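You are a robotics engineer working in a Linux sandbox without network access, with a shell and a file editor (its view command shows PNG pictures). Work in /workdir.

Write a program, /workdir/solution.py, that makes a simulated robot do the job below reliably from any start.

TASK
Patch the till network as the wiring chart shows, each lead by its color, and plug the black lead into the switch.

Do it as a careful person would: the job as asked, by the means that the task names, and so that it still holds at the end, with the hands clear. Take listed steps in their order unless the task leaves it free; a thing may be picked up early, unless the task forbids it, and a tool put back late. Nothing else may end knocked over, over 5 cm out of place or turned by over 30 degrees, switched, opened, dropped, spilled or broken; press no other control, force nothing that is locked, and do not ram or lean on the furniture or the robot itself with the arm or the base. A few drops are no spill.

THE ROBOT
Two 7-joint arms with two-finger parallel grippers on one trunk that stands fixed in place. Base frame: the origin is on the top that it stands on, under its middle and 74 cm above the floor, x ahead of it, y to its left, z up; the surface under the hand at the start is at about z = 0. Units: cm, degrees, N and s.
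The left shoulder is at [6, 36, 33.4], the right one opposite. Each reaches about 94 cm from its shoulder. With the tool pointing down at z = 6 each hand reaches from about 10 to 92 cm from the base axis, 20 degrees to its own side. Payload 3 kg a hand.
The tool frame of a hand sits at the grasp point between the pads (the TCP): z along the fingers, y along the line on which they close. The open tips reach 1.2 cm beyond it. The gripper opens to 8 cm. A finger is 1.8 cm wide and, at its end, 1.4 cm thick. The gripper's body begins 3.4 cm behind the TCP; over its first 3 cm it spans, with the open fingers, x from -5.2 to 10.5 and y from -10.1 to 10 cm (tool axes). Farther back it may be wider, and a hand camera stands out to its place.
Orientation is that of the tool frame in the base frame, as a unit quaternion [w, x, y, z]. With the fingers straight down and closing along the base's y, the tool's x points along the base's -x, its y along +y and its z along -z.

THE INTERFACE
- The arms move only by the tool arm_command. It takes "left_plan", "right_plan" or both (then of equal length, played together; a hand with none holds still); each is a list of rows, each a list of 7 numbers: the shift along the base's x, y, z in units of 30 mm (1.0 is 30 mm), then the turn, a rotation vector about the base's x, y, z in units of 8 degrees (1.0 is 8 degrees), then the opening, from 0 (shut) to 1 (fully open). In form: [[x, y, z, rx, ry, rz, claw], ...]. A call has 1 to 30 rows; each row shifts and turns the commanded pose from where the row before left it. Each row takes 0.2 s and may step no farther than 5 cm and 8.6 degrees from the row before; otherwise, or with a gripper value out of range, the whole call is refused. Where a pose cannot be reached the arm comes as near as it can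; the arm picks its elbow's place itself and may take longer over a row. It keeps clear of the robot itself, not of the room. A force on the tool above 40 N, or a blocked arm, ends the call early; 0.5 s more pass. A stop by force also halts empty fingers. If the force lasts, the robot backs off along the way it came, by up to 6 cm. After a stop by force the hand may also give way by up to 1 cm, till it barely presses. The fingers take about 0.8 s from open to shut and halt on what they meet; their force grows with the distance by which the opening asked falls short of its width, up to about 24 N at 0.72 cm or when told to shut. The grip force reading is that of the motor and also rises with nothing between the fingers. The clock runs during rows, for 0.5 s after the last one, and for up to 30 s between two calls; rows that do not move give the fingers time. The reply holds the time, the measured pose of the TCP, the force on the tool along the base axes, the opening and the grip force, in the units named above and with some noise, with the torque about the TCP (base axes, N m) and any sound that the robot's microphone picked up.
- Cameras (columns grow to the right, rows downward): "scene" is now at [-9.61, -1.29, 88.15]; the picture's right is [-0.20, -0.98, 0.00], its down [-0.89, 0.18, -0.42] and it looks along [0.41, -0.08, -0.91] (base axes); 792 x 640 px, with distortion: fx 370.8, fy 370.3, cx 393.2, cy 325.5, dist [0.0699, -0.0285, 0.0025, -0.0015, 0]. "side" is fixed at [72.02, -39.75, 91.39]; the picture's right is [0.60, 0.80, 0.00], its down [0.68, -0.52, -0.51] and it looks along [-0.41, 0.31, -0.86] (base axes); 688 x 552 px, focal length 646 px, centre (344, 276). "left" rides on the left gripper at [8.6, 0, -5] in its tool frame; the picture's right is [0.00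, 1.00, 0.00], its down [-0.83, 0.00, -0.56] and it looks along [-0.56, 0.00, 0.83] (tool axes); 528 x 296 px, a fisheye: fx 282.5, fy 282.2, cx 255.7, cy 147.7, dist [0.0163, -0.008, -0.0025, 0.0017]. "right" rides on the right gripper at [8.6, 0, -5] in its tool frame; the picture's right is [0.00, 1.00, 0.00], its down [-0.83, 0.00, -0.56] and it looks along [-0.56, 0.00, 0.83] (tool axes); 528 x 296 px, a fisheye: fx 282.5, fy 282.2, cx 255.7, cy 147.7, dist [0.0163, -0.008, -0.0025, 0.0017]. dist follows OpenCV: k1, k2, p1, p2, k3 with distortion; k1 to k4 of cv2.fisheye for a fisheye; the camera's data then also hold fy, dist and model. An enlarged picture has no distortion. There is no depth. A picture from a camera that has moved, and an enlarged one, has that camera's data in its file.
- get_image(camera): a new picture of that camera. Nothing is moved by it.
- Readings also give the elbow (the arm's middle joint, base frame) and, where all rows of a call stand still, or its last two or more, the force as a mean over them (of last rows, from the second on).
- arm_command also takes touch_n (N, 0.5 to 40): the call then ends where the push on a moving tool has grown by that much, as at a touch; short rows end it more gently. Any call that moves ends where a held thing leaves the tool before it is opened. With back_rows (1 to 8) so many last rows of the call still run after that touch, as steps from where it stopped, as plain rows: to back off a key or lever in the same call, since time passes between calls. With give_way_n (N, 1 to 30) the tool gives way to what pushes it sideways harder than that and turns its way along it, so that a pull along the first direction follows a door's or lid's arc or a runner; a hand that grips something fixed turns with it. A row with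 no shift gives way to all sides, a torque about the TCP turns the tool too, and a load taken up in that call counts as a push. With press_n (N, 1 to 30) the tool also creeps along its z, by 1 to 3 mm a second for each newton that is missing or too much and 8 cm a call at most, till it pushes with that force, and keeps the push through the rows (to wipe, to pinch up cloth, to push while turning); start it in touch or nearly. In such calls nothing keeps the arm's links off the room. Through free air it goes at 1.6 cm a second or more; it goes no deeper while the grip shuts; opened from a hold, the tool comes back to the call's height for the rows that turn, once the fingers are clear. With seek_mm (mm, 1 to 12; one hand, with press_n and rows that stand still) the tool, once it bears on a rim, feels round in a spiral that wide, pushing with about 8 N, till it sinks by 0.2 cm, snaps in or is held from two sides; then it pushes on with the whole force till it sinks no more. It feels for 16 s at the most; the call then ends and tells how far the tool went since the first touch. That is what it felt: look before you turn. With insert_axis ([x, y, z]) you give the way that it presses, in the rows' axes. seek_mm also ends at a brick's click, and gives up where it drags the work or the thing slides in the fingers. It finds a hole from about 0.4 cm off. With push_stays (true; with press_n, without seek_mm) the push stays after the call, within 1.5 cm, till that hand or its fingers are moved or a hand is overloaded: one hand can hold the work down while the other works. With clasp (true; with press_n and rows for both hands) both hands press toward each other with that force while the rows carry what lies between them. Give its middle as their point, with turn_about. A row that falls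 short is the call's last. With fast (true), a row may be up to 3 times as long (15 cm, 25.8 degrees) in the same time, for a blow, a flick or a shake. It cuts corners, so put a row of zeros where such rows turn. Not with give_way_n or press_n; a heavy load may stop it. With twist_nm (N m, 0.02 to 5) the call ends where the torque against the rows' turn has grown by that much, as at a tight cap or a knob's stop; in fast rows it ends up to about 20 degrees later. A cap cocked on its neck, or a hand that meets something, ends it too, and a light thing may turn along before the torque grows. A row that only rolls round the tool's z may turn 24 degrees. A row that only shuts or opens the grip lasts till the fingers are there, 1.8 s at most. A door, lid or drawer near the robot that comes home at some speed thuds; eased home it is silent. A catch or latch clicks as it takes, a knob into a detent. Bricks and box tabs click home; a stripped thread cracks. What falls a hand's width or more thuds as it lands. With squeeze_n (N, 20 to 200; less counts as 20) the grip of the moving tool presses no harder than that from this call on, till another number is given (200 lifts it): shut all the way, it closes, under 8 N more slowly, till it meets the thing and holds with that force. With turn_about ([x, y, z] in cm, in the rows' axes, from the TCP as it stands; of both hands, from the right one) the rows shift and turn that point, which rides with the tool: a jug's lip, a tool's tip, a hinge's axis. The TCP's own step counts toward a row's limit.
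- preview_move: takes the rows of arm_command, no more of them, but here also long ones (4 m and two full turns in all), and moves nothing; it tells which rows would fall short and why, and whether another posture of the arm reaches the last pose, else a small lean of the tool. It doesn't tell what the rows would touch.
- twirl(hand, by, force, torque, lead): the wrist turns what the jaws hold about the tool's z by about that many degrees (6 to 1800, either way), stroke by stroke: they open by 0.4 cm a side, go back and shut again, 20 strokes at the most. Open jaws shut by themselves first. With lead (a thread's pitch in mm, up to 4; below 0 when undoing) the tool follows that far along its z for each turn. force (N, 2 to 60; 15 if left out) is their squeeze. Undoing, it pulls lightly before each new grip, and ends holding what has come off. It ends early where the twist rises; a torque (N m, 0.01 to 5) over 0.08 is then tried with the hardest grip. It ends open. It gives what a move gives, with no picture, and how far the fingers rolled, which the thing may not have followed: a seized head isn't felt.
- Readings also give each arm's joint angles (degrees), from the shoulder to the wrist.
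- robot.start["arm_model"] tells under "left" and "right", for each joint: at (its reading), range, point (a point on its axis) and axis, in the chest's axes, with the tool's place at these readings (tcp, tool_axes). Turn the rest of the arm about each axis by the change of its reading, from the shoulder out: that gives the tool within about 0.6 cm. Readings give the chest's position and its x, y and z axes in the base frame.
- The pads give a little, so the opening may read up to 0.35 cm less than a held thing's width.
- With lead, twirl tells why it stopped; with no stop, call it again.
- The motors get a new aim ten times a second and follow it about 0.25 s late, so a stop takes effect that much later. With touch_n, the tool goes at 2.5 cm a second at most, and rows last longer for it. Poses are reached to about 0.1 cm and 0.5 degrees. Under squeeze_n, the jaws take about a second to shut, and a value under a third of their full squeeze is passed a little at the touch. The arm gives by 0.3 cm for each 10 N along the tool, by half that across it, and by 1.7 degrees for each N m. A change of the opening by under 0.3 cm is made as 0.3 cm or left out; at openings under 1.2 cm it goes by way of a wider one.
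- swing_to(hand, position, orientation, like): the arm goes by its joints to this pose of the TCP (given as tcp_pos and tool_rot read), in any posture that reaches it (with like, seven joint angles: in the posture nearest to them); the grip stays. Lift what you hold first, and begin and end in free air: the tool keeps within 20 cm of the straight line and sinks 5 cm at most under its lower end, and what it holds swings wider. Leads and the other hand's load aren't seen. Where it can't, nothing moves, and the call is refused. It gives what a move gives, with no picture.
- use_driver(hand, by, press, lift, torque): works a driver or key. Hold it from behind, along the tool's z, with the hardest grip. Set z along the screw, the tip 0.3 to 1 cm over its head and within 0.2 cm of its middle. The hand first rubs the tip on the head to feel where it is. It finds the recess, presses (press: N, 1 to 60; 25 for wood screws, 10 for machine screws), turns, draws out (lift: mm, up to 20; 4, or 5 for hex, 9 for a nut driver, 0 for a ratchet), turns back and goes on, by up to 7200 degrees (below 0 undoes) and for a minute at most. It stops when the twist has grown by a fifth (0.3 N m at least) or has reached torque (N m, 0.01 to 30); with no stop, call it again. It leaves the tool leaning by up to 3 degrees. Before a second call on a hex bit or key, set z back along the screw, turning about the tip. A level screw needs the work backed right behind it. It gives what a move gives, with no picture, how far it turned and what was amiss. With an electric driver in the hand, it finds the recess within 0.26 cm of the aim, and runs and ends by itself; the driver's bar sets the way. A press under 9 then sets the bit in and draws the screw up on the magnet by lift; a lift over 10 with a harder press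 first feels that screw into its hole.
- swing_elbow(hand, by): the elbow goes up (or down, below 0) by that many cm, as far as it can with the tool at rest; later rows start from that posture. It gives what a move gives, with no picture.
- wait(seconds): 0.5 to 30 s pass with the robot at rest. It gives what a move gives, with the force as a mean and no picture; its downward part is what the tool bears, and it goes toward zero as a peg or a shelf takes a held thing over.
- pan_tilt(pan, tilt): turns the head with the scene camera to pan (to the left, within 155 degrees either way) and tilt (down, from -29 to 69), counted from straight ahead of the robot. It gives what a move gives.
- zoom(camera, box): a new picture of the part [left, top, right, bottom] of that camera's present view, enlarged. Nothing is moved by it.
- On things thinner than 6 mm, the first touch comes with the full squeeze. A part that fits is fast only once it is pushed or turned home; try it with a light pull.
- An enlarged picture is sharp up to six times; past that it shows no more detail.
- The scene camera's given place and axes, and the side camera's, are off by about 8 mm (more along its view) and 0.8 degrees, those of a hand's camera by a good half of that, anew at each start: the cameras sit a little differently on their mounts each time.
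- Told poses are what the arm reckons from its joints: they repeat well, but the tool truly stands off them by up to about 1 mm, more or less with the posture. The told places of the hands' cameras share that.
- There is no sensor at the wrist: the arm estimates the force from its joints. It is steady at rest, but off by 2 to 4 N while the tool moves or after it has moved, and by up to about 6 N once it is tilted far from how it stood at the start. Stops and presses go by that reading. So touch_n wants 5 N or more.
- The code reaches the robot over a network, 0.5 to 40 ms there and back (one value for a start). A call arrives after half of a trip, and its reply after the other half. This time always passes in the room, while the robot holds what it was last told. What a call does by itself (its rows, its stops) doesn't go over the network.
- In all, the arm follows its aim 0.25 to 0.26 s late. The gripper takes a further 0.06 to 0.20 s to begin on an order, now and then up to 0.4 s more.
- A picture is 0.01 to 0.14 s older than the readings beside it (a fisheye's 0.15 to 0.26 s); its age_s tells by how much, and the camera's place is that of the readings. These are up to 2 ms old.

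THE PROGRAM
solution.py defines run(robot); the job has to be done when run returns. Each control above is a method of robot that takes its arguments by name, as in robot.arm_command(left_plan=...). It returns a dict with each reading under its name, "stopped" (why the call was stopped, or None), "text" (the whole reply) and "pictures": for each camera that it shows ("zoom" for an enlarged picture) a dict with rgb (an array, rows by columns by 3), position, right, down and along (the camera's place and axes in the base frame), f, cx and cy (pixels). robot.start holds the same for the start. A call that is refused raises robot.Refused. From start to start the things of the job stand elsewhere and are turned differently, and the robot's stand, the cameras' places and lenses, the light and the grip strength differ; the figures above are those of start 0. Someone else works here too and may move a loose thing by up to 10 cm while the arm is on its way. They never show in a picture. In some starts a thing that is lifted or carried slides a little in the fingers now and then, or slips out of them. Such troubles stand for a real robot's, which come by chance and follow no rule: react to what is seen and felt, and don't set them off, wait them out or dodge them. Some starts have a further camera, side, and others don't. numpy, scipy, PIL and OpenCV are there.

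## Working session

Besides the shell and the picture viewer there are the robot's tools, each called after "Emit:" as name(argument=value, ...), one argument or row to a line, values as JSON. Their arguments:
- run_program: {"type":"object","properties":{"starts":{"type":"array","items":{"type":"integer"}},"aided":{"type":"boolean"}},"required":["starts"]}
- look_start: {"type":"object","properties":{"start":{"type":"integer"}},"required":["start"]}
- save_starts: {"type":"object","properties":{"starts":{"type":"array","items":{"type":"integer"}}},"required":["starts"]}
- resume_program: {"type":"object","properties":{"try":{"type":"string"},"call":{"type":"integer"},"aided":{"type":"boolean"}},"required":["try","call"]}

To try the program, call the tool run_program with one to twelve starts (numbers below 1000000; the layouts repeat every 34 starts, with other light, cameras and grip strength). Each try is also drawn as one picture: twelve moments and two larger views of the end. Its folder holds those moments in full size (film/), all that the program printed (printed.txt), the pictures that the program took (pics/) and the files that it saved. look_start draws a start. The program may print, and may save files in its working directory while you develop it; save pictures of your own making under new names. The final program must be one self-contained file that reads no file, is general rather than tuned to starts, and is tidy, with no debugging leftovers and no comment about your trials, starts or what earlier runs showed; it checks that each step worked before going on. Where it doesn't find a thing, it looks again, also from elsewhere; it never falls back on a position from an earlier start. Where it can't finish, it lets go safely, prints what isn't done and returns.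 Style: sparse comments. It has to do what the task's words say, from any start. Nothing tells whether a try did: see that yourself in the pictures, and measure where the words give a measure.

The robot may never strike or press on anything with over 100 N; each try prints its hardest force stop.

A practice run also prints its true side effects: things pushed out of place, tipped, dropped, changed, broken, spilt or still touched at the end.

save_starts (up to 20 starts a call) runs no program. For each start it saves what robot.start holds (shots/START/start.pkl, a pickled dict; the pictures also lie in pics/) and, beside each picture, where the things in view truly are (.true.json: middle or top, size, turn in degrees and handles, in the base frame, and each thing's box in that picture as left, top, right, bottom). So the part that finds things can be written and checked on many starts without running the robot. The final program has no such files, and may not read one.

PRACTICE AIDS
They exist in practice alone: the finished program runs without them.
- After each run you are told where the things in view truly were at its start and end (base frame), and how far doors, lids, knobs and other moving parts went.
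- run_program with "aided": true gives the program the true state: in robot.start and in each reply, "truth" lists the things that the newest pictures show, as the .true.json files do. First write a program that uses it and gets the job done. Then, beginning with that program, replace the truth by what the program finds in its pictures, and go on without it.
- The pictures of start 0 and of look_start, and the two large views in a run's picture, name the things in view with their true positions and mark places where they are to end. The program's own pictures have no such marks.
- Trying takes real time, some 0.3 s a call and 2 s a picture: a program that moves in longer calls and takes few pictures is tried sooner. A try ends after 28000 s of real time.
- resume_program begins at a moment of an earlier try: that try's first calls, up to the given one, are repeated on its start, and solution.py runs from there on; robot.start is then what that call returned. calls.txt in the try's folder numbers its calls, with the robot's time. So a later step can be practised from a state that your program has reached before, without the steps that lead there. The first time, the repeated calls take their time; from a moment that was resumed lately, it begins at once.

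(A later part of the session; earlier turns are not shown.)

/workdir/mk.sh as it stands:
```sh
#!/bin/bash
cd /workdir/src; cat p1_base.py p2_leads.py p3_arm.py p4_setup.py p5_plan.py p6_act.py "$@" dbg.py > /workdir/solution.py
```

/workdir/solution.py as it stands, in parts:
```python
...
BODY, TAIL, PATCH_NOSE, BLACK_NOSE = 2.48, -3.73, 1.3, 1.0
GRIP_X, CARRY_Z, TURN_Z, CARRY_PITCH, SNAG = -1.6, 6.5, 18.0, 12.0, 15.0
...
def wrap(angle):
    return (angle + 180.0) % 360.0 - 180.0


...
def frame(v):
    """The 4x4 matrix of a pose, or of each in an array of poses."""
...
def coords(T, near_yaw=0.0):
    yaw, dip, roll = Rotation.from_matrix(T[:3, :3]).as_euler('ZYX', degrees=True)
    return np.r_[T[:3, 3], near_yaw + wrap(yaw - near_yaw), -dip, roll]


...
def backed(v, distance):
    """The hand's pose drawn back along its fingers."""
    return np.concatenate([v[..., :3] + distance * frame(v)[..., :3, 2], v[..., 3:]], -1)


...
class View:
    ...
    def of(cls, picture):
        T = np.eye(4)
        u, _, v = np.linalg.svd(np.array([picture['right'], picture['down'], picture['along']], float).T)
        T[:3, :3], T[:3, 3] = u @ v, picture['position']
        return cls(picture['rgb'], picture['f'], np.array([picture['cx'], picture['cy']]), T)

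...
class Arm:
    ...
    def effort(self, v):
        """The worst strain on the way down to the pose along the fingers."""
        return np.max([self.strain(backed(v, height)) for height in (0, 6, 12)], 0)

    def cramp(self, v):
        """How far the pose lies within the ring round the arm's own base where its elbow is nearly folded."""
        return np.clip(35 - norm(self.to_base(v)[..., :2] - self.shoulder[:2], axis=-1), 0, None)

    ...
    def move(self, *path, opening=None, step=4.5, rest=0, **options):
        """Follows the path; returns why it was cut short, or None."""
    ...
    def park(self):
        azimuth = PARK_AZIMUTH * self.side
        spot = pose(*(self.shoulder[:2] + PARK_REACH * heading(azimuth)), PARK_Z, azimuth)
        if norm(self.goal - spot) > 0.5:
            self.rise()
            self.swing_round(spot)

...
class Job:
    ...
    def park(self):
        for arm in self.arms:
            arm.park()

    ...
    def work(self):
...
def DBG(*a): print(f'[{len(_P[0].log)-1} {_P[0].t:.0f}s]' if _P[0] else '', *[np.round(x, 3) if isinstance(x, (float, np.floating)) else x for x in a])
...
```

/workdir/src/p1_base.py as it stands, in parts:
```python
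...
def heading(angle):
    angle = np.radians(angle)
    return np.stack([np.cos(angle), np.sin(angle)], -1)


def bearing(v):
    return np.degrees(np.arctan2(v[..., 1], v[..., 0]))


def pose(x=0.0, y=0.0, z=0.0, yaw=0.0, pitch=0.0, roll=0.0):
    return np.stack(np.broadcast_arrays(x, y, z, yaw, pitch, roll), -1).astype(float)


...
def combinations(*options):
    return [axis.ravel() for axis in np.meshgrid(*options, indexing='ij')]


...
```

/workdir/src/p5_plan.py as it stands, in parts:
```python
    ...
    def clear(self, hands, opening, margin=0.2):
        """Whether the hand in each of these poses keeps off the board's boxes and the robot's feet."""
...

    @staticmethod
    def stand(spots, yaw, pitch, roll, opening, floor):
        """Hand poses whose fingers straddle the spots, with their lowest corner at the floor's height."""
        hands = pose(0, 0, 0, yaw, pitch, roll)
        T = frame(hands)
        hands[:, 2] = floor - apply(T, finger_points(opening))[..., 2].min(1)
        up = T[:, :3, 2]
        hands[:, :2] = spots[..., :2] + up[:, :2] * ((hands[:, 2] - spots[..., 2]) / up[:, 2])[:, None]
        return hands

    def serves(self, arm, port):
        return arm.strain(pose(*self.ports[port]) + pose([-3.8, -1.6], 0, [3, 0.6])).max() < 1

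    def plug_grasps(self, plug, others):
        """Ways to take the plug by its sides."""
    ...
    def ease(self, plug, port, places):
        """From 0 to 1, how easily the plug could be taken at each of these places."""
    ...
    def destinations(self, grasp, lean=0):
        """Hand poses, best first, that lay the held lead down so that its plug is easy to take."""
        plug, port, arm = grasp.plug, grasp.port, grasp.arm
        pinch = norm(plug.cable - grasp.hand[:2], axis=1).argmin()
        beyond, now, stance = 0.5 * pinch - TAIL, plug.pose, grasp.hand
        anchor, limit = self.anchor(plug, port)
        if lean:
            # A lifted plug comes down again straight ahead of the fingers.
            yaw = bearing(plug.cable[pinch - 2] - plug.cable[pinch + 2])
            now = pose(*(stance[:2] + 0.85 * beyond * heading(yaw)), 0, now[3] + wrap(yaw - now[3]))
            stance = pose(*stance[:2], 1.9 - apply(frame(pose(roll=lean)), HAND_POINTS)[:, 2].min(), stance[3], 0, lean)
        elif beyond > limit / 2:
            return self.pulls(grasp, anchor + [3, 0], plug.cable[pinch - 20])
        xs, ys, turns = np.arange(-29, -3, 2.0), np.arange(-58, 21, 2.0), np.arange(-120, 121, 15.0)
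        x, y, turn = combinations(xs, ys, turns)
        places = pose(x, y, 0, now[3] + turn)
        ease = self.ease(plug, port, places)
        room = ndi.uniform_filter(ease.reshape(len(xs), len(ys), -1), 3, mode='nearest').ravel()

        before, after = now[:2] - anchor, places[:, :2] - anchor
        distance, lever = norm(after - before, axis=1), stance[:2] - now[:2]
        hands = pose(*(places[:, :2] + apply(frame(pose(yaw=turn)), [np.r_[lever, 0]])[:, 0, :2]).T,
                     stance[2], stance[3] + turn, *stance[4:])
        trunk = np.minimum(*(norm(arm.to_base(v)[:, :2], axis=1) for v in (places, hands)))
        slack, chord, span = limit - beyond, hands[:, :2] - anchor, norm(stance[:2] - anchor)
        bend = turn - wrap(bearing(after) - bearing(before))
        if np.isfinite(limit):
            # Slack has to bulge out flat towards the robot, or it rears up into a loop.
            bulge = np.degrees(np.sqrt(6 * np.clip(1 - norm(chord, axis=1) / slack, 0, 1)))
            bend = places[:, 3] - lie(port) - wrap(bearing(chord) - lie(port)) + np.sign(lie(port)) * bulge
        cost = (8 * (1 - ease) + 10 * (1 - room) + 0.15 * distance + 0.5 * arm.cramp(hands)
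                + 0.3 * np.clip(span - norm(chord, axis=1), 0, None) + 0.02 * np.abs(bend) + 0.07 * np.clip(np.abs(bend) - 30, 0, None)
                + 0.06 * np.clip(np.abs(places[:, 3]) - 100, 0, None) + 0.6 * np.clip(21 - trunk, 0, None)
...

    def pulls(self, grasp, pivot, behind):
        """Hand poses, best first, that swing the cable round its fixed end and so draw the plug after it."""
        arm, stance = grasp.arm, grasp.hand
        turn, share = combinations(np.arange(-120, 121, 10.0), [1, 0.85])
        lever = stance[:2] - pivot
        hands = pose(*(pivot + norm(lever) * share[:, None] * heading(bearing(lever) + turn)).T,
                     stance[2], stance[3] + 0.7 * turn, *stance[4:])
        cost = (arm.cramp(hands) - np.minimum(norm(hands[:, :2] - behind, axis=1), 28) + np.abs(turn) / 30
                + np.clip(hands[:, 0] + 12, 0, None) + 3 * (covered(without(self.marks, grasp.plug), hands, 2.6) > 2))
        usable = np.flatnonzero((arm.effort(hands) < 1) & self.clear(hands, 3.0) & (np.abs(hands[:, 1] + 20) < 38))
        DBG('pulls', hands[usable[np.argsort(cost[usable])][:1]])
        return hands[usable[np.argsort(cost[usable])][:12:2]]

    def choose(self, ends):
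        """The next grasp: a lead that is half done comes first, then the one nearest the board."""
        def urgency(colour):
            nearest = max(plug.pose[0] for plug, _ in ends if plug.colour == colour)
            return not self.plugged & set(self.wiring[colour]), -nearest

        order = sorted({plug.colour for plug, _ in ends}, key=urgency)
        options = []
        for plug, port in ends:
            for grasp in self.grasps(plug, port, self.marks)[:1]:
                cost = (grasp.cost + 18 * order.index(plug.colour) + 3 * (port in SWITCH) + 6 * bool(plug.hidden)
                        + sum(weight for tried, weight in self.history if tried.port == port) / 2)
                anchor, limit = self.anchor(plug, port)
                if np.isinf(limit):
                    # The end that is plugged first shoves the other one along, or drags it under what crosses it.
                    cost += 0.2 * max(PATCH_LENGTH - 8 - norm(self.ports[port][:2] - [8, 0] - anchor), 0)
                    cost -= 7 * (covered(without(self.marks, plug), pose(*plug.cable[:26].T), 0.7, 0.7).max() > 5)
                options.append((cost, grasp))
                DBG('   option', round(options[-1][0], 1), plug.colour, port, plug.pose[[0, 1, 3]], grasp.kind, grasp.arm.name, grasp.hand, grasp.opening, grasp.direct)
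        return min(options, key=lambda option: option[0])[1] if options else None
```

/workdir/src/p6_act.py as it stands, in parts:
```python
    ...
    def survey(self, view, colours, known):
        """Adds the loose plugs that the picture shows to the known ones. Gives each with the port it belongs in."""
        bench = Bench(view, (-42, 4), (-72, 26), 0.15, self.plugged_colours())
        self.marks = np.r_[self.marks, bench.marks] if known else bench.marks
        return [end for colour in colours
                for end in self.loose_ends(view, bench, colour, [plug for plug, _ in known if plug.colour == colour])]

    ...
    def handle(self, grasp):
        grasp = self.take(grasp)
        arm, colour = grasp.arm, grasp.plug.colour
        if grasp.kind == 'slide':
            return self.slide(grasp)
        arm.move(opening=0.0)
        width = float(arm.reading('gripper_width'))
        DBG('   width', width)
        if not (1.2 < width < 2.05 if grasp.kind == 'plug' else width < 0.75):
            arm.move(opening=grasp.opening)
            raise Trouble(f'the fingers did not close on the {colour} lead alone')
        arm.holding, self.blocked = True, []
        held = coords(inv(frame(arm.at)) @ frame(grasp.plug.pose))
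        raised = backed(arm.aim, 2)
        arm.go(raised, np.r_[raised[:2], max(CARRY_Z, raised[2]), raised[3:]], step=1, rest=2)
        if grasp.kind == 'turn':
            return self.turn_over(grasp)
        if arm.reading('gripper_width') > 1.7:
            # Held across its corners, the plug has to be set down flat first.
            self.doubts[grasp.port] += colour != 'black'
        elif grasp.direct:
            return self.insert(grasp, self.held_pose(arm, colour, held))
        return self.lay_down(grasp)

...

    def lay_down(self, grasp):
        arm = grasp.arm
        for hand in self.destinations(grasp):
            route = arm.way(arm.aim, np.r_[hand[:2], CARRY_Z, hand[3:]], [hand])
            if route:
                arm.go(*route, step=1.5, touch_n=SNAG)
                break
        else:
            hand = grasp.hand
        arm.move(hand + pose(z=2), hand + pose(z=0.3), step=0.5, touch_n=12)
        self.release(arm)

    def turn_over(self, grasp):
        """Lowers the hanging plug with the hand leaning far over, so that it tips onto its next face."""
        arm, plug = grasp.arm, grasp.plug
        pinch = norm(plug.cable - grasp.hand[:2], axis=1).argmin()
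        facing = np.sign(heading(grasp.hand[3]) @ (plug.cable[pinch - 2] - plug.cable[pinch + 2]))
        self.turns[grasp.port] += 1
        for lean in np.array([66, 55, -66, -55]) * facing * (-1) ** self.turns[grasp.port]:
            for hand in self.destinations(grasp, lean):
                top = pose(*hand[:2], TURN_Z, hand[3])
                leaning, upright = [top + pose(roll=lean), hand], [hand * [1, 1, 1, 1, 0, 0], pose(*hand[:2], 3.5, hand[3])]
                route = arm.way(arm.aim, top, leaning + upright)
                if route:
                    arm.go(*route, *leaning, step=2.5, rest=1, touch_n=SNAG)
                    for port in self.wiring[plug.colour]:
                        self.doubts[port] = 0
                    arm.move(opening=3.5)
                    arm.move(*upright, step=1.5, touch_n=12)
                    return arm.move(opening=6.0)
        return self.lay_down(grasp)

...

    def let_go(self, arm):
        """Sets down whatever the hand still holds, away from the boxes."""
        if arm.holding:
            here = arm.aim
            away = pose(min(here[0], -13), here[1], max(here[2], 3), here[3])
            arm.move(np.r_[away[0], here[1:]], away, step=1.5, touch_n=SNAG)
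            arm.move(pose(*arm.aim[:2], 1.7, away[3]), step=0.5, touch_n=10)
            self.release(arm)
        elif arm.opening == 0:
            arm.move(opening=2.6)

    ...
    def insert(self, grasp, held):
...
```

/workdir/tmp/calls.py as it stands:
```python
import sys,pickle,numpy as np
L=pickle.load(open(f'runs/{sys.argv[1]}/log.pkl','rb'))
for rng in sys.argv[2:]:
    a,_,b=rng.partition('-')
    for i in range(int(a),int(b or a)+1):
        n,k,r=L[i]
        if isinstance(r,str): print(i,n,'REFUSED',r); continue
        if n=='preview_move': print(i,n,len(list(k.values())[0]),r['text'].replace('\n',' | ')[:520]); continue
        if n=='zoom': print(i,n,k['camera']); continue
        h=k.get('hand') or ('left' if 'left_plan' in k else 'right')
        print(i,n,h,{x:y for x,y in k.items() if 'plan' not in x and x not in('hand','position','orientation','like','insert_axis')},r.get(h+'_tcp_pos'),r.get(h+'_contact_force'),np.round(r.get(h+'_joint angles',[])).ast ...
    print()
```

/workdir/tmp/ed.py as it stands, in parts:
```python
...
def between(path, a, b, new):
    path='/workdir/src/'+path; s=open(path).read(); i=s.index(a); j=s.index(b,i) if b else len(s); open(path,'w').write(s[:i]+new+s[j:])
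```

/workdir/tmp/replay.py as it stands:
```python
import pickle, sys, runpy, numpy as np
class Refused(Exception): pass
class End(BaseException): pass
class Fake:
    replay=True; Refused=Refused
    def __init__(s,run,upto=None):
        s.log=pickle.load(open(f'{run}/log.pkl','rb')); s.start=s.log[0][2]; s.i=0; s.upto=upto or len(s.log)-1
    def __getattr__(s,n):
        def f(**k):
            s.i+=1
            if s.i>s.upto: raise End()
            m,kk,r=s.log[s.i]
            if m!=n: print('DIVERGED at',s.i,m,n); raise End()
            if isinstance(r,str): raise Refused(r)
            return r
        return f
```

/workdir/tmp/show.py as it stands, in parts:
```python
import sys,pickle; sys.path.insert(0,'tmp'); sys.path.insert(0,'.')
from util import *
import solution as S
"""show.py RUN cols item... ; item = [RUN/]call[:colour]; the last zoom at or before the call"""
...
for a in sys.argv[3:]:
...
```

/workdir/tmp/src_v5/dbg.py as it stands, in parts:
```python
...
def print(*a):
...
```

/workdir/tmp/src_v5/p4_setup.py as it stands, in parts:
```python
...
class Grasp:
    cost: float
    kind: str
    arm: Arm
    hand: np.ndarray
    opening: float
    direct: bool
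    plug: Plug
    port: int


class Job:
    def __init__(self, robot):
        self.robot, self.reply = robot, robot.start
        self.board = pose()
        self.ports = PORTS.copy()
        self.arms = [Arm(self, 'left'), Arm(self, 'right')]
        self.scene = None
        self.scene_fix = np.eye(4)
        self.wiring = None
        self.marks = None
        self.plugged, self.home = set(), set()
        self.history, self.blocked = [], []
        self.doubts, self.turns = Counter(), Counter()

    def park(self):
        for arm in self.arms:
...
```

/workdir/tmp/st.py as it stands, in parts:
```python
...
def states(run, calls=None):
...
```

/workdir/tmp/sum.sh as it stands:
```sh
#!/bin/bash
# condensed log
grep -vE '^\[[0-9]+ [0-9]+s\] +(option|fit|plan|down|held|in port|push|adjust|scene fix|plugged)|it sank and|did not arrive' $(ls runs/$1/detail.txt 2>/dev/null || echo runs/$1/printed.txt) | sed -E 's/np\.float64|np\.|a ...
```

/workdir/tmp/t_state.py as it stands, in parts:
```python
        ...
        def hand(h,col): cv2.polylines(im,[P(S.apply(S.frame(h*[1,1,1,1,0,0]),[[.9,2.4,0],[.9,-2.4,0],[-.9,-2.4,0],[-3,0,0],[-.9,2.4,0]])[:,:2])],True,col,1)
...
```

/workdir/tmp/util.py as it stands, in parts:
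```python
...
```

View /workdir/tmp/a.png

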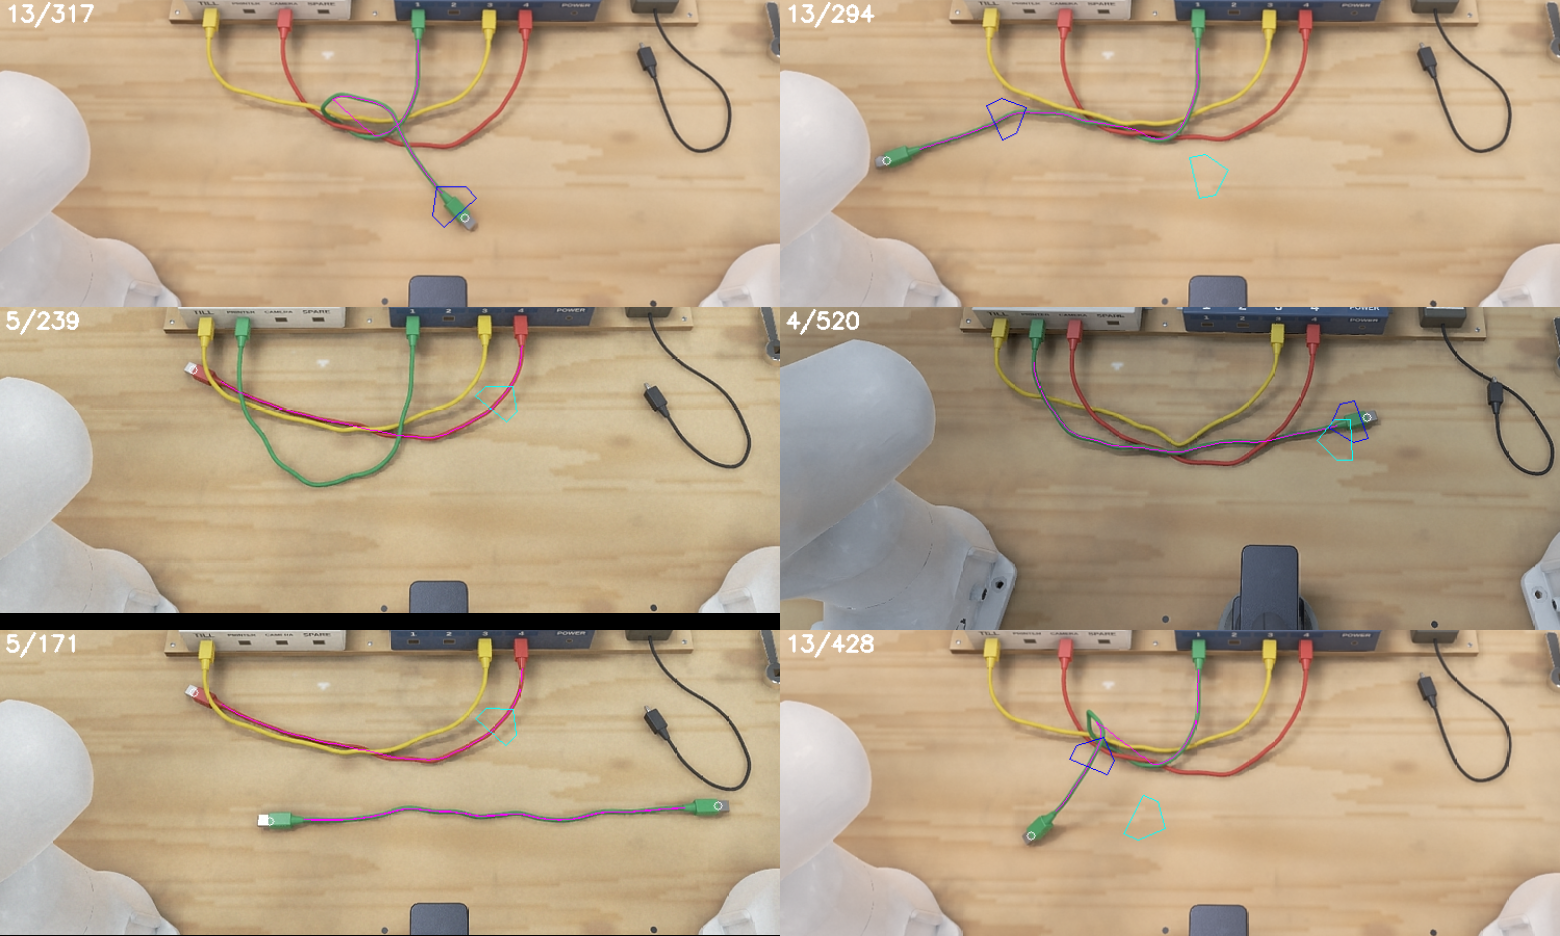

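```bash
cd /workdir && python3 - <<'E'
import sys; sys.path.insert(0,'tmp'); from ed import *
sub('p5_plan.py', "turn, share = combinations(np.arange(-120, 121, 10.0), [1, 0.85])", "swing, share, follow = combinations(np.arange(-120, 121, 10.0), [1, 0.85], [0.7, 0.35, 0])")
sub('p5_plan.py', "heading(bearing(lever) + turn)).T,\n                     stance[2], stance[3] + 0.7 * turn,", "heading(bearing(lever) + swing)).T,\n                     stance[2], stance[3] + follow * swing,")
sub('p5_plan.py', "28) + np.abs(turn) / 30\n                + np.clip(hands[:, 0] + 12, 0, None)", "28) + np.abs(swing) * (1 - follow) / 30\n                + np.clip(hands[:, 0] + 10, 0, None)")
E
./mk.sh; python3 tmp/t_state.py 024_start5/239 | cut -c1-170; cat > tmp/t_ease.py <<'E'
from st import *
for s,j,v in states('024_start13',[294]):
    (p,port),=j.survey(v,s['colours'],[]); print(j.board,[j.serves(a,port) for a in j.arms])
    xs,ys=np.arange(-5,-30,-2.),np.arange(14,-22,-2.)
    rows={}
    for yaw in (30,60,90,120,150):
        x,y=S.combinations(xs,ys); e=j.ease(p,port,S.pose(x,y,0,yaw)).reshape(len(xs),-1)
        for i,r in enumerate(e): rows.setdefault(i,[]).append(''.join('.o#'[int(2*k)] for k in r))
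    for i,r in rows.items(): print('%4d'%xs[i],'  '.join(r))
E
python3 tmp/t_ease.py
```

```text
== 024_start5 239
    option 15.5 red 2 [-5.23  1.67 67.5 ] cable left [  -9.8   -33.9     1.26 -223.5     0.      0.  ] 2.0 False
 pulls [[  -9.58  -40.47    1.26 -223.5     0.      0.  ]]
time 0.7
[39.47 27.06  0.01 -0.07  0.    0.  ] [np.True_, np.True_]
  -5 .............#....  #.................  ####..............  ..................  ..................
  -7 ...###........####  ..............#...  ...#..............  ..................  ..................
  -9 .....##..o..oooooo  ..............oo..  ...#..............  ...###............  ..................
 -11 ......##oooooooooo  ......#..oo.oooooo  .....#...o..oooooo  ....###...o..ooooo  ..............##..
 -13 ........###ooooooo  .......###oooooooo  ......###ooooooooo  ......##.oo.oooooo  ......###.oo.ooooo
 -15 .........####ooooo  .........###oooooo  ........####oooooo  ........##oooooooo  .......####ooooooo
 -17 ...........#######  ..........#####ooo  .........####ooooo  .........####ooooo  .........#####oooo
 -19 ...........#######  ...........#######  ..........########  ..........########  ..........########
 -21 ............######  ............######  ...........#######  ...........#######  ...........#######
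 -23 .............####.  ............######  ............######  ............######  ............######
 -25 .............##...  .............#####  ............#####.  ............######  ............######
 -27 .............#....  .............#....  .............###..  .............###..  .............#####
 -29 .............#....  .............#....  .............###..  .............#....  .............##...
```

```bash
cd /workdir && cat > tmp/state.py <<'E'
"""state.py RUN/CALL ... : writes src/st.py with the job's states at those calls, for resume_program"""
import sys, importlib.util, io, contextlib; sys.path.insert(0,'tmp')
from replay import *
L=lambda a:np.round(a,5).tolist(); D={}
for a in sys.argv[1:]:
    run,call=a.split('/'); call=int(call)
    sp=importlib.util.spec_from_file_location('S',f'runs/{run}/solution.py'); S=importlib.util.module_from_spec(sp); sys.modules['S']=S; sp.loader.exec_module(S)
    J=[]; I=S.Job.__init__
    def init(s,r): J.append(s); I(s,r)
    S.Job.__init__=init
    r=Fake('runs/'+run,call)
    try:
        with contextlib.redirect_stdout(io.StringIO()): S.run(r)
    except End: pass
    j=J[0]; t=r.log[call][2]['time_s']
    D[t]=dict(chest=L(r.start['chest position']),board=L(j.board),ports=L(j.ports),fix=L(j.scene_fix),mounts=[L(a.mount) for a in j.arms],wiring=j.wiring,plugged=[int(x) for x in j.plugged],home=[int(x) for x in j.home],doubts=dict(j.doubts))
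    print(a,r.log[call][0],t,j.plugged,j.home,[l for l in open(f'runs/{run}/calls.txt') if l.split() and l.split()[0].rstrip(':.')==str(call)][:1])
open('src/st.py','w').write(f'''

def restored(robot):
    D = {D}
    d = D[min(D, key=lambda t: abs(t - robot.start['time_s']))]
    robot.start.setdefault('chest position', d['chest'])
    robot.start['pictures'] = {{n: robot.get_image(camera=n)['pictures'][n] for n in ('left', 'right')}}
    job = Job(robot)
    job.board, job.ports, job.scene_fix = np.array(d['board']), np.array(d['ports']), np.array(d['fix'])
    job.arms[0].mount, job.arms[1].mount = map(np.array, d['mounts'])
    job.wiring, job.plugged, job.home = d['wiring'], set(d['plugged']), set(d['home'])
    job.doubts.update(d['doubts'])
    job.scene = View.of(robot.get_image(camera='scene')['pictures']['scene'])
    return job


def run(robot):
    job = restored(robot)
    job.work()
    job.park()
    print('All leads' if len(job.home) == 7 else 'Not done', job.home)
''')
E
python3 tmp/calls.py 024_start5 237-239 | cut -c1-100; python3 tmp/calls.py 024_start13 292-294 | cut -c1-100; python3 tmp/calls.py 024_start29 252-255 | cut -c1-100; python3 tmp/state.py 024_start5/238 024_start13/293 024_start29/254 | cut -c1-200; ./mk.sh st.py
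```

```text
237 swing_to left {} [49.15, 34.47, 35.49] [-0.8, 0.5, -0.3] [2, -21, 0, 138, 0, 64, 22] None
238 swing_to left {} [35.72, 62.85, 37.99] [-1.8, 1.3, 0.1] [-41, -28, -1, 140, 0, 68, 0] None
239 zoom scene

292 swing_to left {} [49.06, 34.37, 35.48] [0.6, 0.9, -3.6] [2, -21, 0, 138, 0, 64, 23] None
293 swing_to left {} [35.67, 62.77, 38.01] [4.1, 1.4, -2.9] [-41, -28, -1, 140, 0, 68, 0] None
294 zoom scene

252 arm_command left {} [37.75, -14.86, 33.03] [3.4, 0.8, -2.6] [81, 10, -24, 107, 4, 64, 55] None
253 swing_to left {} [55.51, 29.05, 35.48] [2.1, -0.9, -0.8] [8, -9, 0, 125, 0, 64, 29] None
254 swing_to left {} [35.73, 62.81, 38.01] [3.9, -1.0, -1.0] [-41, -28, -1, 140, -1, 68, 0] None
255 zoom scene

024_start5/238 swing_to 378.8 {0, 1, 4, 6, 7} {0, 1, 4, 6, 7} ['238 378.8 s swing_to\n']
024_start13/293 swing_to 494.2 {0, 2, 4, 6, 7} {0, 2, 4, 6, 7} ['293 494.2 s swing_to\n']
024_start29/254 swing_to 389.6 {0, 1, 4, 6, 7} {0, 1, 4, 6, 7} ['254 389.6 s swing_to\n']
```

Emit:
resume_program(
  try="024_start5",
  call=238,
)

```text
start 5: the program ran to its end; ended at 776 s after 264 calls; force stops 1, the hardest at 50 N; side effects: none; picture: runs/026_start5/film.png
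truly, at the start (base frame, cm): yellow patch lead middle [35.3, 16.3, 0.3]; yellow plug middle [36.7, 40.1, 0.7], turned -2.0 degrees; yellow plug middle [33.2, -7.6, 0.7], turned 175.0 degrees; green patch lead middle [19.2, -6.1, 0.3]; green plug middle [18.5, 17.8, 0.7], turned 2.0 degrees; green plug middle [19.8, -30.0, 0.7], turned -178.0 degrees; red patch lead middle [32.6, 9.7, 0.3]; red plug middle [34.7, 33.5, 0.7], turned -6.0 degrees; red plug middle [30.6, -14.2, 0.7], turned 174.0 degrees; black power lead middle [29.6, -30.6, 0.6]; black plug middle [30.6, -25.1, 0.7], turned -64.0 degrees; wiring chart middle [62.1, 5.6, 13.3], turned -89.0 degrees; faucet lever middle [38.6, -40.2, 0.8], turned 0.0 degrees; chrome spout nut middle [43.6, -48.0, 0.6], turned -90.0 degrees; red valve cartridge middle [35.8, -48.0, 2.7], turned -70.0 degrees; chrome valve cover middle [43.6, -55.5, 1.6], turned -90.0 degrees
truly, at the end (base frame, cm): yellow patch lead middle [29.5, 10.7, 1.6]; yellow plug middle [38.9, 27.0, 3.4], turned -88.0 degrees; yellow plug middle [38.9, -5.7, 3.4], turned -91.0 degrees; green patch lead middle [26.7, 12.3, 1.6]; green plug middle [38.9, 22.7, 3.4], turned -90.0 degrees; green plug middle [38.9, 2.7, 3.4], turned -91.0 degrees; red patch lead middle [33.6, 7.1, 3.1]; red plug middle [38.8, 18.3, 3.4], turned 90.0 degrees; red plug middle [38.8, -9.9, 3.4], turned -93.0 degrees; black power lead middle [31.1, -21.8, 1.5]; black plug middle [38.7, -15.7, 3.4], turned -90.0 degrees; chrome valve cover middle [43.6, -55.5, 1.6], turned -90.0 degrees; bonnet nut middle [35.8, -55.5, 0.8], turned -90.0 degrees; swing spout middle [24.5, -77.8, 3.5], turned 0.0 degrees; rubber valve seat middle [28.0, -55.5, 0.8], turned -90.0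 degrees; white bearing ring middle [26.0, -62.5, 0.4], turned -90.0 degrees
truly, parts that move: line laser power switch turns from 0 (shut) to 50 (open) degrees: -0 at the start, -0 to -0 on the way, -0 at the end
All leads {0, 1, 2, 4, 6, 7, 8}
real 566 cpu 23 calls 265
```

Emit:
resume_program(
  try="024_start13",
  call=293,
)

```text
start 13: the program ran to its end; ended at 673 s after 121 calls; force stops 0; side effects: none; picture: runs/027_start13/film.png
truly, at the start (base frame, cm): yellow patch lead middle [34.8, 18.6, 0.3]; yellow plug middle [36.9, 42.4, 0.7], turned -5.0 degrees; yellow plug middle [32.6, -5.2, 0.7], turned 175.0 degrees; green patch lead middle [21.6, -0.4, 0.3]; green plug middle [23.1, 23.4, 0.7], turned -4.0 degrees; green plug middle [19.9, -24.3, 0.7], turned 176.0 degrees; red patch lead middle [27.4, 0.8, 0.3]; red plug middle [31.2, 24.4, 0.7], turned -9.0 degrees; red plug middle [23.6, -22.8, 0.7], turned 171.0 degrees; black power lead middle [30.6, -28.8, 0.6]; black plug middle [35.3, -24.2, 0.7], turned -76.0 degrees; wiring chart middle [61.4, 5.4, 13.3], turned -87.0 degrees; faucet lever middle [38.6, -40.2, 0.8], turned 0.0 degrees; chrome spout nut middle [43.6, -48.0, 0.6], turned -90.0 degrees; red valve cartridge middle [35.8, -48.0, 2.7], turned -70.0 degrees; chrome valve cover middle [43.6, -55.5, 1.6], turned -90.0 degrees
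truly, at the end (base frame, cm): yellow patch lead middle [29.5, 10.8, 1.9]; yellow plug middle [38.9, 27.1, 3.4], turned -88.0 degrees; yellow plug middle [38.9, -5.7, 3.4], turned -92.0 degrees; green patch lead middle [28.7, 12.9, 2.3]; green plug middle [38.9, 22.7, 3.4], turned 90.0 degrees; green plug middle [38.9, 2.7, 3.4], turned -89.0 degrees; red patch lead middle [28.1, 4.3, 1.7]; red plug middle [38.9, 18.3, 3.4], turned -89.0 degrees; red plug middle [38.9, -9.9, 3.4], turned -91.0 degrees; black power lead middle [31.0, -21.5, 1.3]; black plug middle [38.6, -15.6, 3.4], turned -92.0 degrees; chrome valve cover middle [43.6, -55.5, 1.6], turned -90.0 degrees; bonnet nut middle [35.8, -55.5, 0.8], turned -90.0 degrees; swing spout middle [24.5, -77.8, 3.5], turned 0.0 degrees; rubber valve seat middle [28.0, -55.5, 0.8], turned -90.0 degrees; white bearing ring middle [26.0, -62.5, 0.4], turned -90.0 degrees
truly, parts that move: line laser power switch turns from 0 (shut) to 50 (open) degrees: -0 at the start, -0 to -0 on the way, -0 at the end
All leads {0, 1, 2, 4, 6, 7, 8}
real 238 cpu 6 calls 122
```

Emit:
resume_program(
  try="024_start29",
  call=254,
)

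```text
start 29: the program ran to its end; ended at 613 s after 171 calls; force stops 0; side effects: none; picture: runs/028_start29/film.png
truly, at the start (base frame, cm): yellow patch lead middle [29.1, -1.0, 0.5]; yellow plug middle [16.0, 17.8, 0.7], turned 49.0 degrees; yellow plug middle [33.1, -23.9, 0.7], turned 178.0 degrees; green patch lead middle [21.9, -10.2, 0.4]; green plug middle [30.7, 11.7, 1.2], turned -34.0 degrees; green plug middle [18.9, -33.7, 0.7], turned 177.0 degrees; red patch lead middle [27.2, -4.2, 0.3]; red plug middle [29.2, 19.1, 0.7], turned 7.0 degrees; red plug middle [21.4, -27.3, 0.7], turned 167.0 degrees; black power lead middle [29.9, -33.2, 0.6]; black plug middle [33.8, -27.7, 0.7], turned -76.0 degrees; wiring chart middle [61.6, -3.2, 13.3], turned -88.0 degrees; faucet lever middle [38.6, -45.2, 0.8], turned 0.0 degrees; red valve cartridge middle [35.8, -53.0, 2.7], turned -70.0 degrees; chrome spout nut middle [43.6, -53.0, 0.6], turned -90.0 degrees; blue index button middle [28.0, -53.0, 0.6], turned -90.0 degrees
truly, at the end (base frame, cm): yellow patch lead middle [29.7, 5.6, 1.6]; yellow plug middle [38.9, 22.1, 3.4], turned -89.0 degrees; yellow plug middle [38.9, -10.7, 3.4], turned -91.0 degrees; green patch lead middle [26.7, 7.2, 1.6]; green plug middle [38.8, 17.7, 3.4], turned -89.0 degrees; green plug middle [38.9, -2.3, 3.4], turned -90.0 degrees; red patch lead middle [29.3, -2.3, 2.4]; red plug middle [38.9, 13.3, 3.4], turned -90.0 degrees; red plug middle [38.8, -14.9, 3.4], turned -89.0 degrees; black power lead middle [31.1, -26.9, 1.4]; black plug middle [38.7, -20.7, 3.4], turned -90.0 degrees; chrome valve cover middle [43.6, -60.5, 1.6], turned -90.0 degrees; bonnet nut middle [35.8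, -60.5, 0.8], turned -90.0 degrees; red valve cartridge middle [35.8, -53.0, 2.7], turned -70.0 degrees; rubber valve seat middle [28.0, -60.5, 0.8], turned -90.0 degrees; white bearing ring middle [26.0, -67.5, 0.4], turned -90.0 degrees
truly, parts that move: line laser power switch turns from 0 (shut) to 50 (open) degrees: -0 at the start, -0 to -0 on the way, -0 at the end
All leads {0, 1, 2, 4, 6, 7, 8}
real 277 cpu 9 calls 172
```

```bash
cd /workdir; cp -r src tmp/src_v6; for r in 026_start5 027_start13 028_start29; do echo == $r; tmp/sum.sh $r 140; done
```

```text
== 026_start5
[4 0s] DO red 2 cable left [ -10. -34. 1. -224. 0. 0.] False
[16 394s] width 0.42
[17 396s] pulls [[ -9.51 -40.74 1.26 -220.77 0. 0. ]]
 # 19  10 (left hand): the force on the tool changed by as much as was asked []
 # 20  2 (left hand): the force on the tool changed by as much as was asked []
 # 25  6 (left hand): the force on the tool passed its limit at 50 N 
 # 26 None ['heard: thud']
[29 417s] DO red 2 cable left [ -33. -43. 1. -132. 12. 0.] False
[41 432s] width 0.38
[42 434s] destinations 0 200 [-17. -36. 109.] 11.1 1.00
[52 458s] DO red 2 plug left [ -21. -44. 1. -196. 0. 0.] False
[64 473s] width 1.78
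[65 475s] destinations 0 200 [-21. -34. 89.] 4.7 0.89
[75 495s] DO red 2 plug right [-24. -38. 1. 116. -10. 0.] True
[87 510s] width 1.85
[88 512s] destinations 0 200 [-17. -28. 27.] 3.0 1.00
[98 532s] DO red 2 turn left [ -21. -38. 1. -137. 0. 0.] False
[110 547s] width 0.38
[111 549s] destinations -66.0 200 [-21. -24. 103.] 7.6 0.95
 # 122 None ['heard: thud']
[124 578s] DO red 2 plug left [-16. -21. 2. -70. 0. 0.] False
[136 593s] width 1.5
[137 595s] destinations 0 200 [-19. -36. 169.] 16.2 1.00
[147 614s] DO red 2 plug left [-16. -38. 1. -92. 0. 0.] False
[159 629s] width 1.44
[160 631s] destinations 0 200 [-15. -40. 153.] 8.9 0.89
[170 650s] DO red 2 plug left [ -14. -43. 1. -177. 0. 0.] True
[182 666s] width 1.44
[191 692s] depth 1.201 pitch 0 True [ 1.7 -0.04 0.08 -0.02 -0.73 0.44] [-2.2 1.5 1.2] []
[216 717s] DO black 8 plug left [ -9. -53. 1. 25. 0. 0.] True
[228 732s] width 1.44
[237 750s] depth 0.998 pitch 0 True [ 1.5 -0.01 0.03 -0.24 -1.15 0.63] [-2.4 1.8 -0.6] []
All leads {0, 1, 2, 4, 6, 7, 8}
real 566 cpu 23 calls 265
== 027_start13
[4 0s] DO green 1 cable right [-13. -2. 1. 119. 0. 0.] False
[16 510s] width 0.41
[17 512s] destinations 0 200 [-21. -12. 97.] 9.4 1.00
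[27 537s] DO green 1 plug left [ -27. -27. 1. -164. 0. 0.] True
[39 552s] width 1.41
[48 581s] depth 1.282 pitch 0 True [ 1.78 0.08 0.05 0.1 -0.67 -1.2 ] [ 1.2 1.8 -1.8] []
[73 610s] DO black 8 plug left [ -5. -52. 1. 11. 0. 0.] True
[85 625s] width 1.41
[94 647s] depth 0.886 pitch 0 True [ 1.39 0.15 -0.02 -1.96 -0.63 1.26] [ 4.9 -0.09 -3.8 ] []
All leads {0, 1, 2, 4, 6, 7, 8}
real 238 cpu 6 calls 122
== 028_start29
[4 0s] DO red 2 plug right [-9. 1. 2. 74. 0. -9.] True
the red lead cannot be taken that way
[15 409s] DO red 2 cable left [ -10. -34. 1. -224. 0. 0.] False
[27 422s] width 0.42
[28 425s] pulls [[ -9.63 -42.13 1.26 -222.83 0. 0. ]]
 # 30  10 (left hand): the force on the tool changed by as much as was asked []
 # 31  3 (left hand): the force on the tool changed by as much as was asked []
[46 454s] DO red 2 cable right [-16. -26. 1. 86. 0. 0.] False
[58 468s] width 0.37
[59 470s] pulls [[-15.89 -29.64 1.26 94.56 0. 0. ]]
[69 486s] DO red 2 plug right [-13. -10. 2. 66. 0. 0.] True
[81 500s] width 1.39
[90 515s] depth 0.859 pitch 0 False [ 1.36 -0.04 0.15 0.22 -2.17 1.46] [-1.2 0.3 -0.9] []
 # 91 None ['heard: snap']
[123 556s] DO black 8 plug left [ -6. -50. 1. 14. 0. 0.] True
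[135 571s] width 1.41
[144 587s] depth 1.027 pitch 0 True [ 1.53 0.02 0.1 -0.19 -1.24 0.65] [ 1.2 0.6 -2.1] []
All leads {0, 1, 2, 4, 6, 7, 8}
real 277 cpu 9 calls 172
```

```bash
cd /workdir && python3 tmp/calls.py 026_start5 13-27 | cut -c1-190; python3 tmp/calls.py 028_start29 28-38 | cut -c1-170; python3 tmp/show.py 026_start5 4 4 9 12 29
```

```text
13 preview_move 3 every row is in reach
14 arm_command left {} [29.55, -7.05, 4.3] [-1.5, 2.2, -0.2] [61, 24, 0, 138, 0, 18, -159] None
15 arm_command left {'touch_n': 12} [29.51, -7.0, 1.3] [-0.6, 2.0, 1.2] [61, 29, 0, 136, -1, 15, -159] None
16 arm_command left {} [29.51, -6.99, 1.3] [-1.0, 2.0, 1.4] [61, 29, 0, 136, -1, 15, -159] None
17 arm_command left {} [29.78, -7.07, 6.39] [7.8, -2.4, -6.3] [61, 21, 0, 138, 0, 21, -160] None
18 preview_move 12 every row is in reach
19 arm_command left {'touch_n': 15.0} [30.53, -13.08, 5.97] [2.3, 7.0, -3.8] [62, 28, 1, 126, -1, 27, -156] stopped in row 10 (left hand): the force on the tool changed by as much as was ask
20 arm_command left {'touch_n': 15.0} [29.67, -12.5, 5.53] [5.0, 6.2, -3.1] [62, 27, 1, 128, -1, 26, -154] stopped in row 2 (left hand): the force on the tool changed by as much as was asked
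21 arm_command left {'touch_n': 10} [29.51, -12.6, 1.91] [2.6, 5.0, 0.8] [63, 32, 1, 127, -3, 20, -154] None
22 arm_command left {} [29.44, -12.66, 1.84] [-1.0, 2.0, -0.4] [63, 33, 1, 127, -3, 20, -154] None
23 arm_command left {} [29.41, -12.62, 3.16] [-0.5, 1.7, -0.4] [62, 31, 2, 128, -3, 22, -154] None
24 arm_command left {} [29.41, -12.63, 3.16] [-0.3, 1.4, 0.0] [62, 31, 2, 128, -3, 22, -154] None
25 arm_command left {} [29.93, -12.11, 10.21] [-1.2, 1.8, -4.6] [60, 20, 4, 130, 2, 30, -158] stopped in row 6 (left hand): the force on the tool passed its limit at 50 N (the readings are f
26 arm_command left {} [29.91, -12.04, 33.21] [0.2, 2.2, 0.0] [59, -2, 5, 121, -1, 61, -156] None
27 swing_to left {} [52.07, 27.17, 35.54] [0.2, 1.7, 0.5] [14, -15, -3, 131, -1, 63, -78] None

28 arm_command left {} [29.02, -11.31, 6.42] [8.9, -2.1, -6.3] [61, 24, 3, 131, -3, 24, -157] None
29 preview_move 12 every row is in reach
30 arm_command left {'touch_n': 15.0} [30.44, -19.24, 5.92] [7.1, 6.5, -4.3] [64, 34, 2, 114, -2, 32, -154] stopped in row 10 (left hand): the force on the tool changed b
31 arm_command left {'touch_n': 15.0} [29.36, -18.57, 5.54] [8.4, 5.1, -4.6] [64, 33, 3, 116, -3, 32, -152] stopped in row 3 (left hand): the force on the tool changed by
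32 arm_command left {'touch_n': 10} [29.19, -18.74, 1.88] [5.8, 2.3, 0.0] [64, 38, 3, 115, -4, 26, -152] None
33 arm_command left {} [29.14, -18.73, 1.89] [1.3, 0.3, -1.3] [64, 38, 3, 115, -4, 26, -152] None
34 arm_command left {} [29.01, -18.82, 3.1] [3.2, 1.4, -4.3] [63, 36, 4, 116, -4, 27, -152] None
35 arm_command left {} [29.03, -18.82, 3.09] [2.4, 0.8, -4.1] [63, 36, 4, 116, -4, 27, -152] None
36 arm_command left {} [29.05, -18.78, 33.13] [3.7, -0.9, -1.4] [60, 8, 7, 108, -1, 63, -154] None
37 swing_to left {} [54.53, 25.33, 35.57] [3.1, -1.8, -1.9] [13, -10, 0, 126, 0, 64, -77] None
38 swing_to left {} [35.68, 62.78, 38.05] [2.8, 0.2, -1.2] [-40, -28, -1, 139, -1, 69, 1] None
```

View /workdir/tmp/a.png

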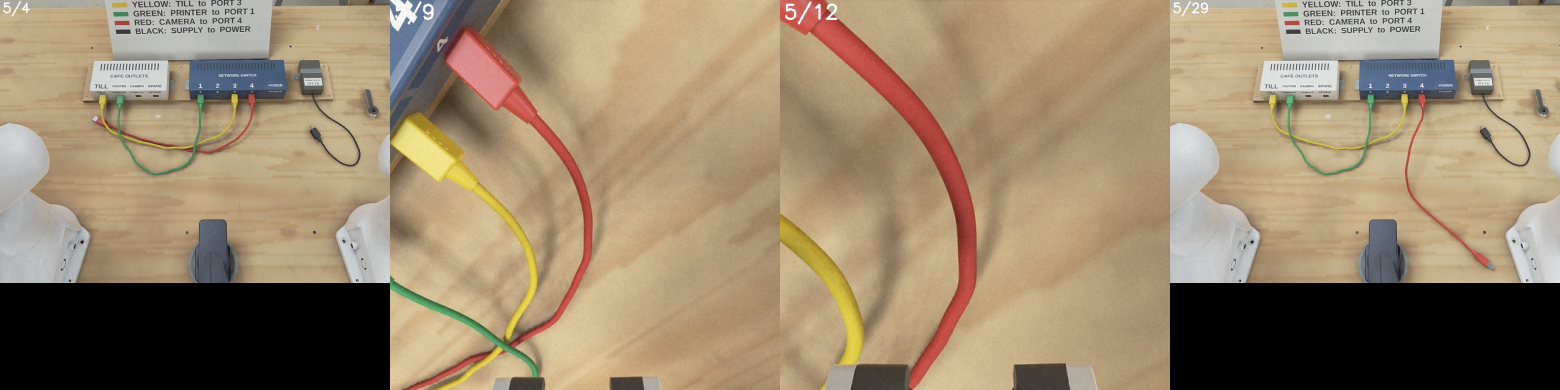

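```bash
cd /workdir && cat > tmp/e3.py <<'E'
import sys; sys.path.insert(0,'tmp'); from ed import *
sub('p4_setup.py', '''    port: int

''', '''    port: int

    @property
    def pinch(self):
        """The step of the cable that lies between the fingers."""
        return norm(self.plug.cable - self.hand[:2], axis=1).argmin()

    @property
    def beyond(self):
        """The length of lead from the fingers to the plug's front."""
        return 0.5 * self.pinch - TAIL

    @property
    def onward(self):
        """The bearing of the cable, towards the plug, at the fingers."""
        return bearing(self.plug.cable[self.pinch - 2] - self.plug.cable[self.pinch + 2])

''')
between('p5_plan.py', "        pinch = norm(plug.cable - grasp.hand[:2], axis=1).argmin()\n        beyond", "            stance = pose(*stance[:2], 1.9", '''        now, stance = plug.pose, grasp.hand
        anchor, limit = self.anchor(plug, port)
        if lean:
            # A lifted plug comes down again straight ahead of the fingers.
            now = pose(*(stance[:2] + 0.85 * grasp.beyond * heading(grasp.onward)), 0, now[3] + wrap(grasp.onward - now[3]))
''')
sub('p5_plan.py', '''        elif beyond > limit / 2:
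            return self.pulls(grasp, anchor + [3, 0], plug.cable[pinch - 20])
''', '')
sub('p5_plan.py', 'limit - beyond, hands', 'limit - grasp.beyond, hands')
between('p5_plan.py', '    def pulls(', '    def choose', '''    def pulls(self, grasp, pivot):
        """Hand poses, best first, that swing the cable round its fixed end and so draw the plug after it."""
        arm, stance, behind = grasp.arm, grasp.hand, grasp.plug.cable[grasp.pinch - 20]
        swing, share, follow = combinations(np.arange(-120, 121, 10.0), [0.95, 0.8], [0.7, 0.35, 0])
        lever = stance[:2] - pivot
        hands = pose(*(pivot + norm(lever) * share[:, None] * heading(bearing(lever) + swing)).T,
                     stance[2] + 1.7, stance[3] + follow * swing, *stance[4:])
        cost = (arm.cramp(hands) - np.minimum(norm(hands[:, :2] - behind, axis=1), 28) + np.abs(swing) * (1 - follow) / 30
                + np.clip(hands[:, 0] + 10, 0, None))
        usable = np.flatnonzero((arm.effort(hands) < 1) & self.clear(hands, 5.0) & (np.abs(hands[:, 1] + 20) < 38))
        DBG('pulls', hands[usable[np.argsort(cost[usable])][:1]])
        return hands[usable[np.argsort(cost[usable])][:18:3]]

''')
sub('p6_act.py', '''        held = coords(inv(frame(arm.at)) @ frame(grasp.plug.pose))
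''', '''        anchor, limit = self.anchor(grasp.plug, grasp.port)
        if grasp.kind == 'cable' and grasp.beyond > limit / 2:
            return self.pull(grasp, anchor + [3, 0])
        held = coords(inv(frame(arm.at)) @ frame(grasp.plug.pose))
''')
sub('p6_act.py', '''    def lay_down(self, grasp):''', '''    def pull(self, grasp, pivot):
        arm = grasp.arm
        paths = ([arm.aim + pose(z=1.7), hand] for hand in self.pulls(grasp, pivot))
        arm.move(*next(filter(arm.can, paths), []), step=0.5, touch_n=10)
        self.release(arm)

    def lay_down(self, grasp):''')
sub('p6_act.py', '''        pinch = norm(plug.cable - grasp.hand[:2], axis=1).argmin()
        facing = np.sign(heading(grasp.hand[3]) @ (plug.cable[pinch - 2] - plug.cable[pinch + 2]))
''', '''        facing = np.sign(heading(grasp.hand[3]) @ heading(grasp.onward))
''')
sub('p6_act.py', "                    return arm.move(opening=6.0)", "                    return self.release(arm)")
between('p6_act.py', '    @staticmethod\n    def release', '    def let_go', '''    @staticmethod
    def release(arm):
        """Opens and draws the fingers up gently, as a cable may still catch in the groove of a finger."""
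        arm.move(opening=max(arm.opening, 2.8))
        arm.move(backed(arm.aim, 1.3), step=1, touch_n=10)
        arm.move(opening=5.0)
        start = arm.aim
        for shift, turn in ((0, 0), (2.5, 0), (-2.5, 0), (0, 40), (0, -40)):
            low = start + pose(*(shift * heading(start[3] + 90)), 0, turn)
            arm.move(low, step=1, touch_n=SNAG) if shift or turn else None
            if arm.move(arm.aim + pose(z=9), step=0.5, touch_n=10) in (None, 'out of reach'):
                break

''')
sub('p6_act.py', '''            low = start + pose(*(shift * heading(start[3] + 90)), 0, turn)
            arm.move(low, step=1, touch_n=SNAG) if shift or turn else None
            if arm.move(arm.aim + pose(z=9), step=0.5, touch_n=10) in (None, 'out of reach'):
''', '''            low = start + pose(*(shift * heading(start[3] + 90)), 0, turn)
            if arm.move(low, low + pose(z=8), step=1, touch_n=10) in (None, 'out of reach'):
''')
E
python3 tmp/e3.py; ./mk.sh; python3 -m pyflakes solution.py 2>&1 | head; sed -n '/def turn_over/,/def release/p' src/p6_act.py
```

```text
python3.13: No module named pyflakes
    def turn_over(self, grasp):
        """Lowers the hanging plug with the hand leaning far over, so that it tips onto its next face."""
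        arm, plug = grasp.arm, grasp.plug
        facing = np.sign(heading(grasp.hand[3]) @ heading(grasp.onward))
        self.turns[grasp.port] += 1
        for lean in np.array([66, 55, -66, -55]) * facing * (-1) ** self.turns[grasp.port]:
            for hand in self.destinations(grasp, lean):
                top = pose(*hand[:2], TURN_Z, hand[3])
                leaning, upright = [top + pose(roll=lean), hand], [hand * [1, 1, 1, 1, 0, 0], pose(*hand[:2], 3.5, hand[3])]
                route = arm.way(arm.aim, top, leaning + upright)
                if route:
                    arm.go(*route, *leaning, step=2.5, rest=1, touch_n=SNAG)
                    for port in self.wiring[plug.colour]:
                        self.doubts[port] = 0
                    arm.move(opening=3.5)
                    arm.move(*upright, step=1.5, touch_n=12)
                    return self.release(arm)
        return self.lay_down(grasp)

    @staticmethod
    def release(arm):
```

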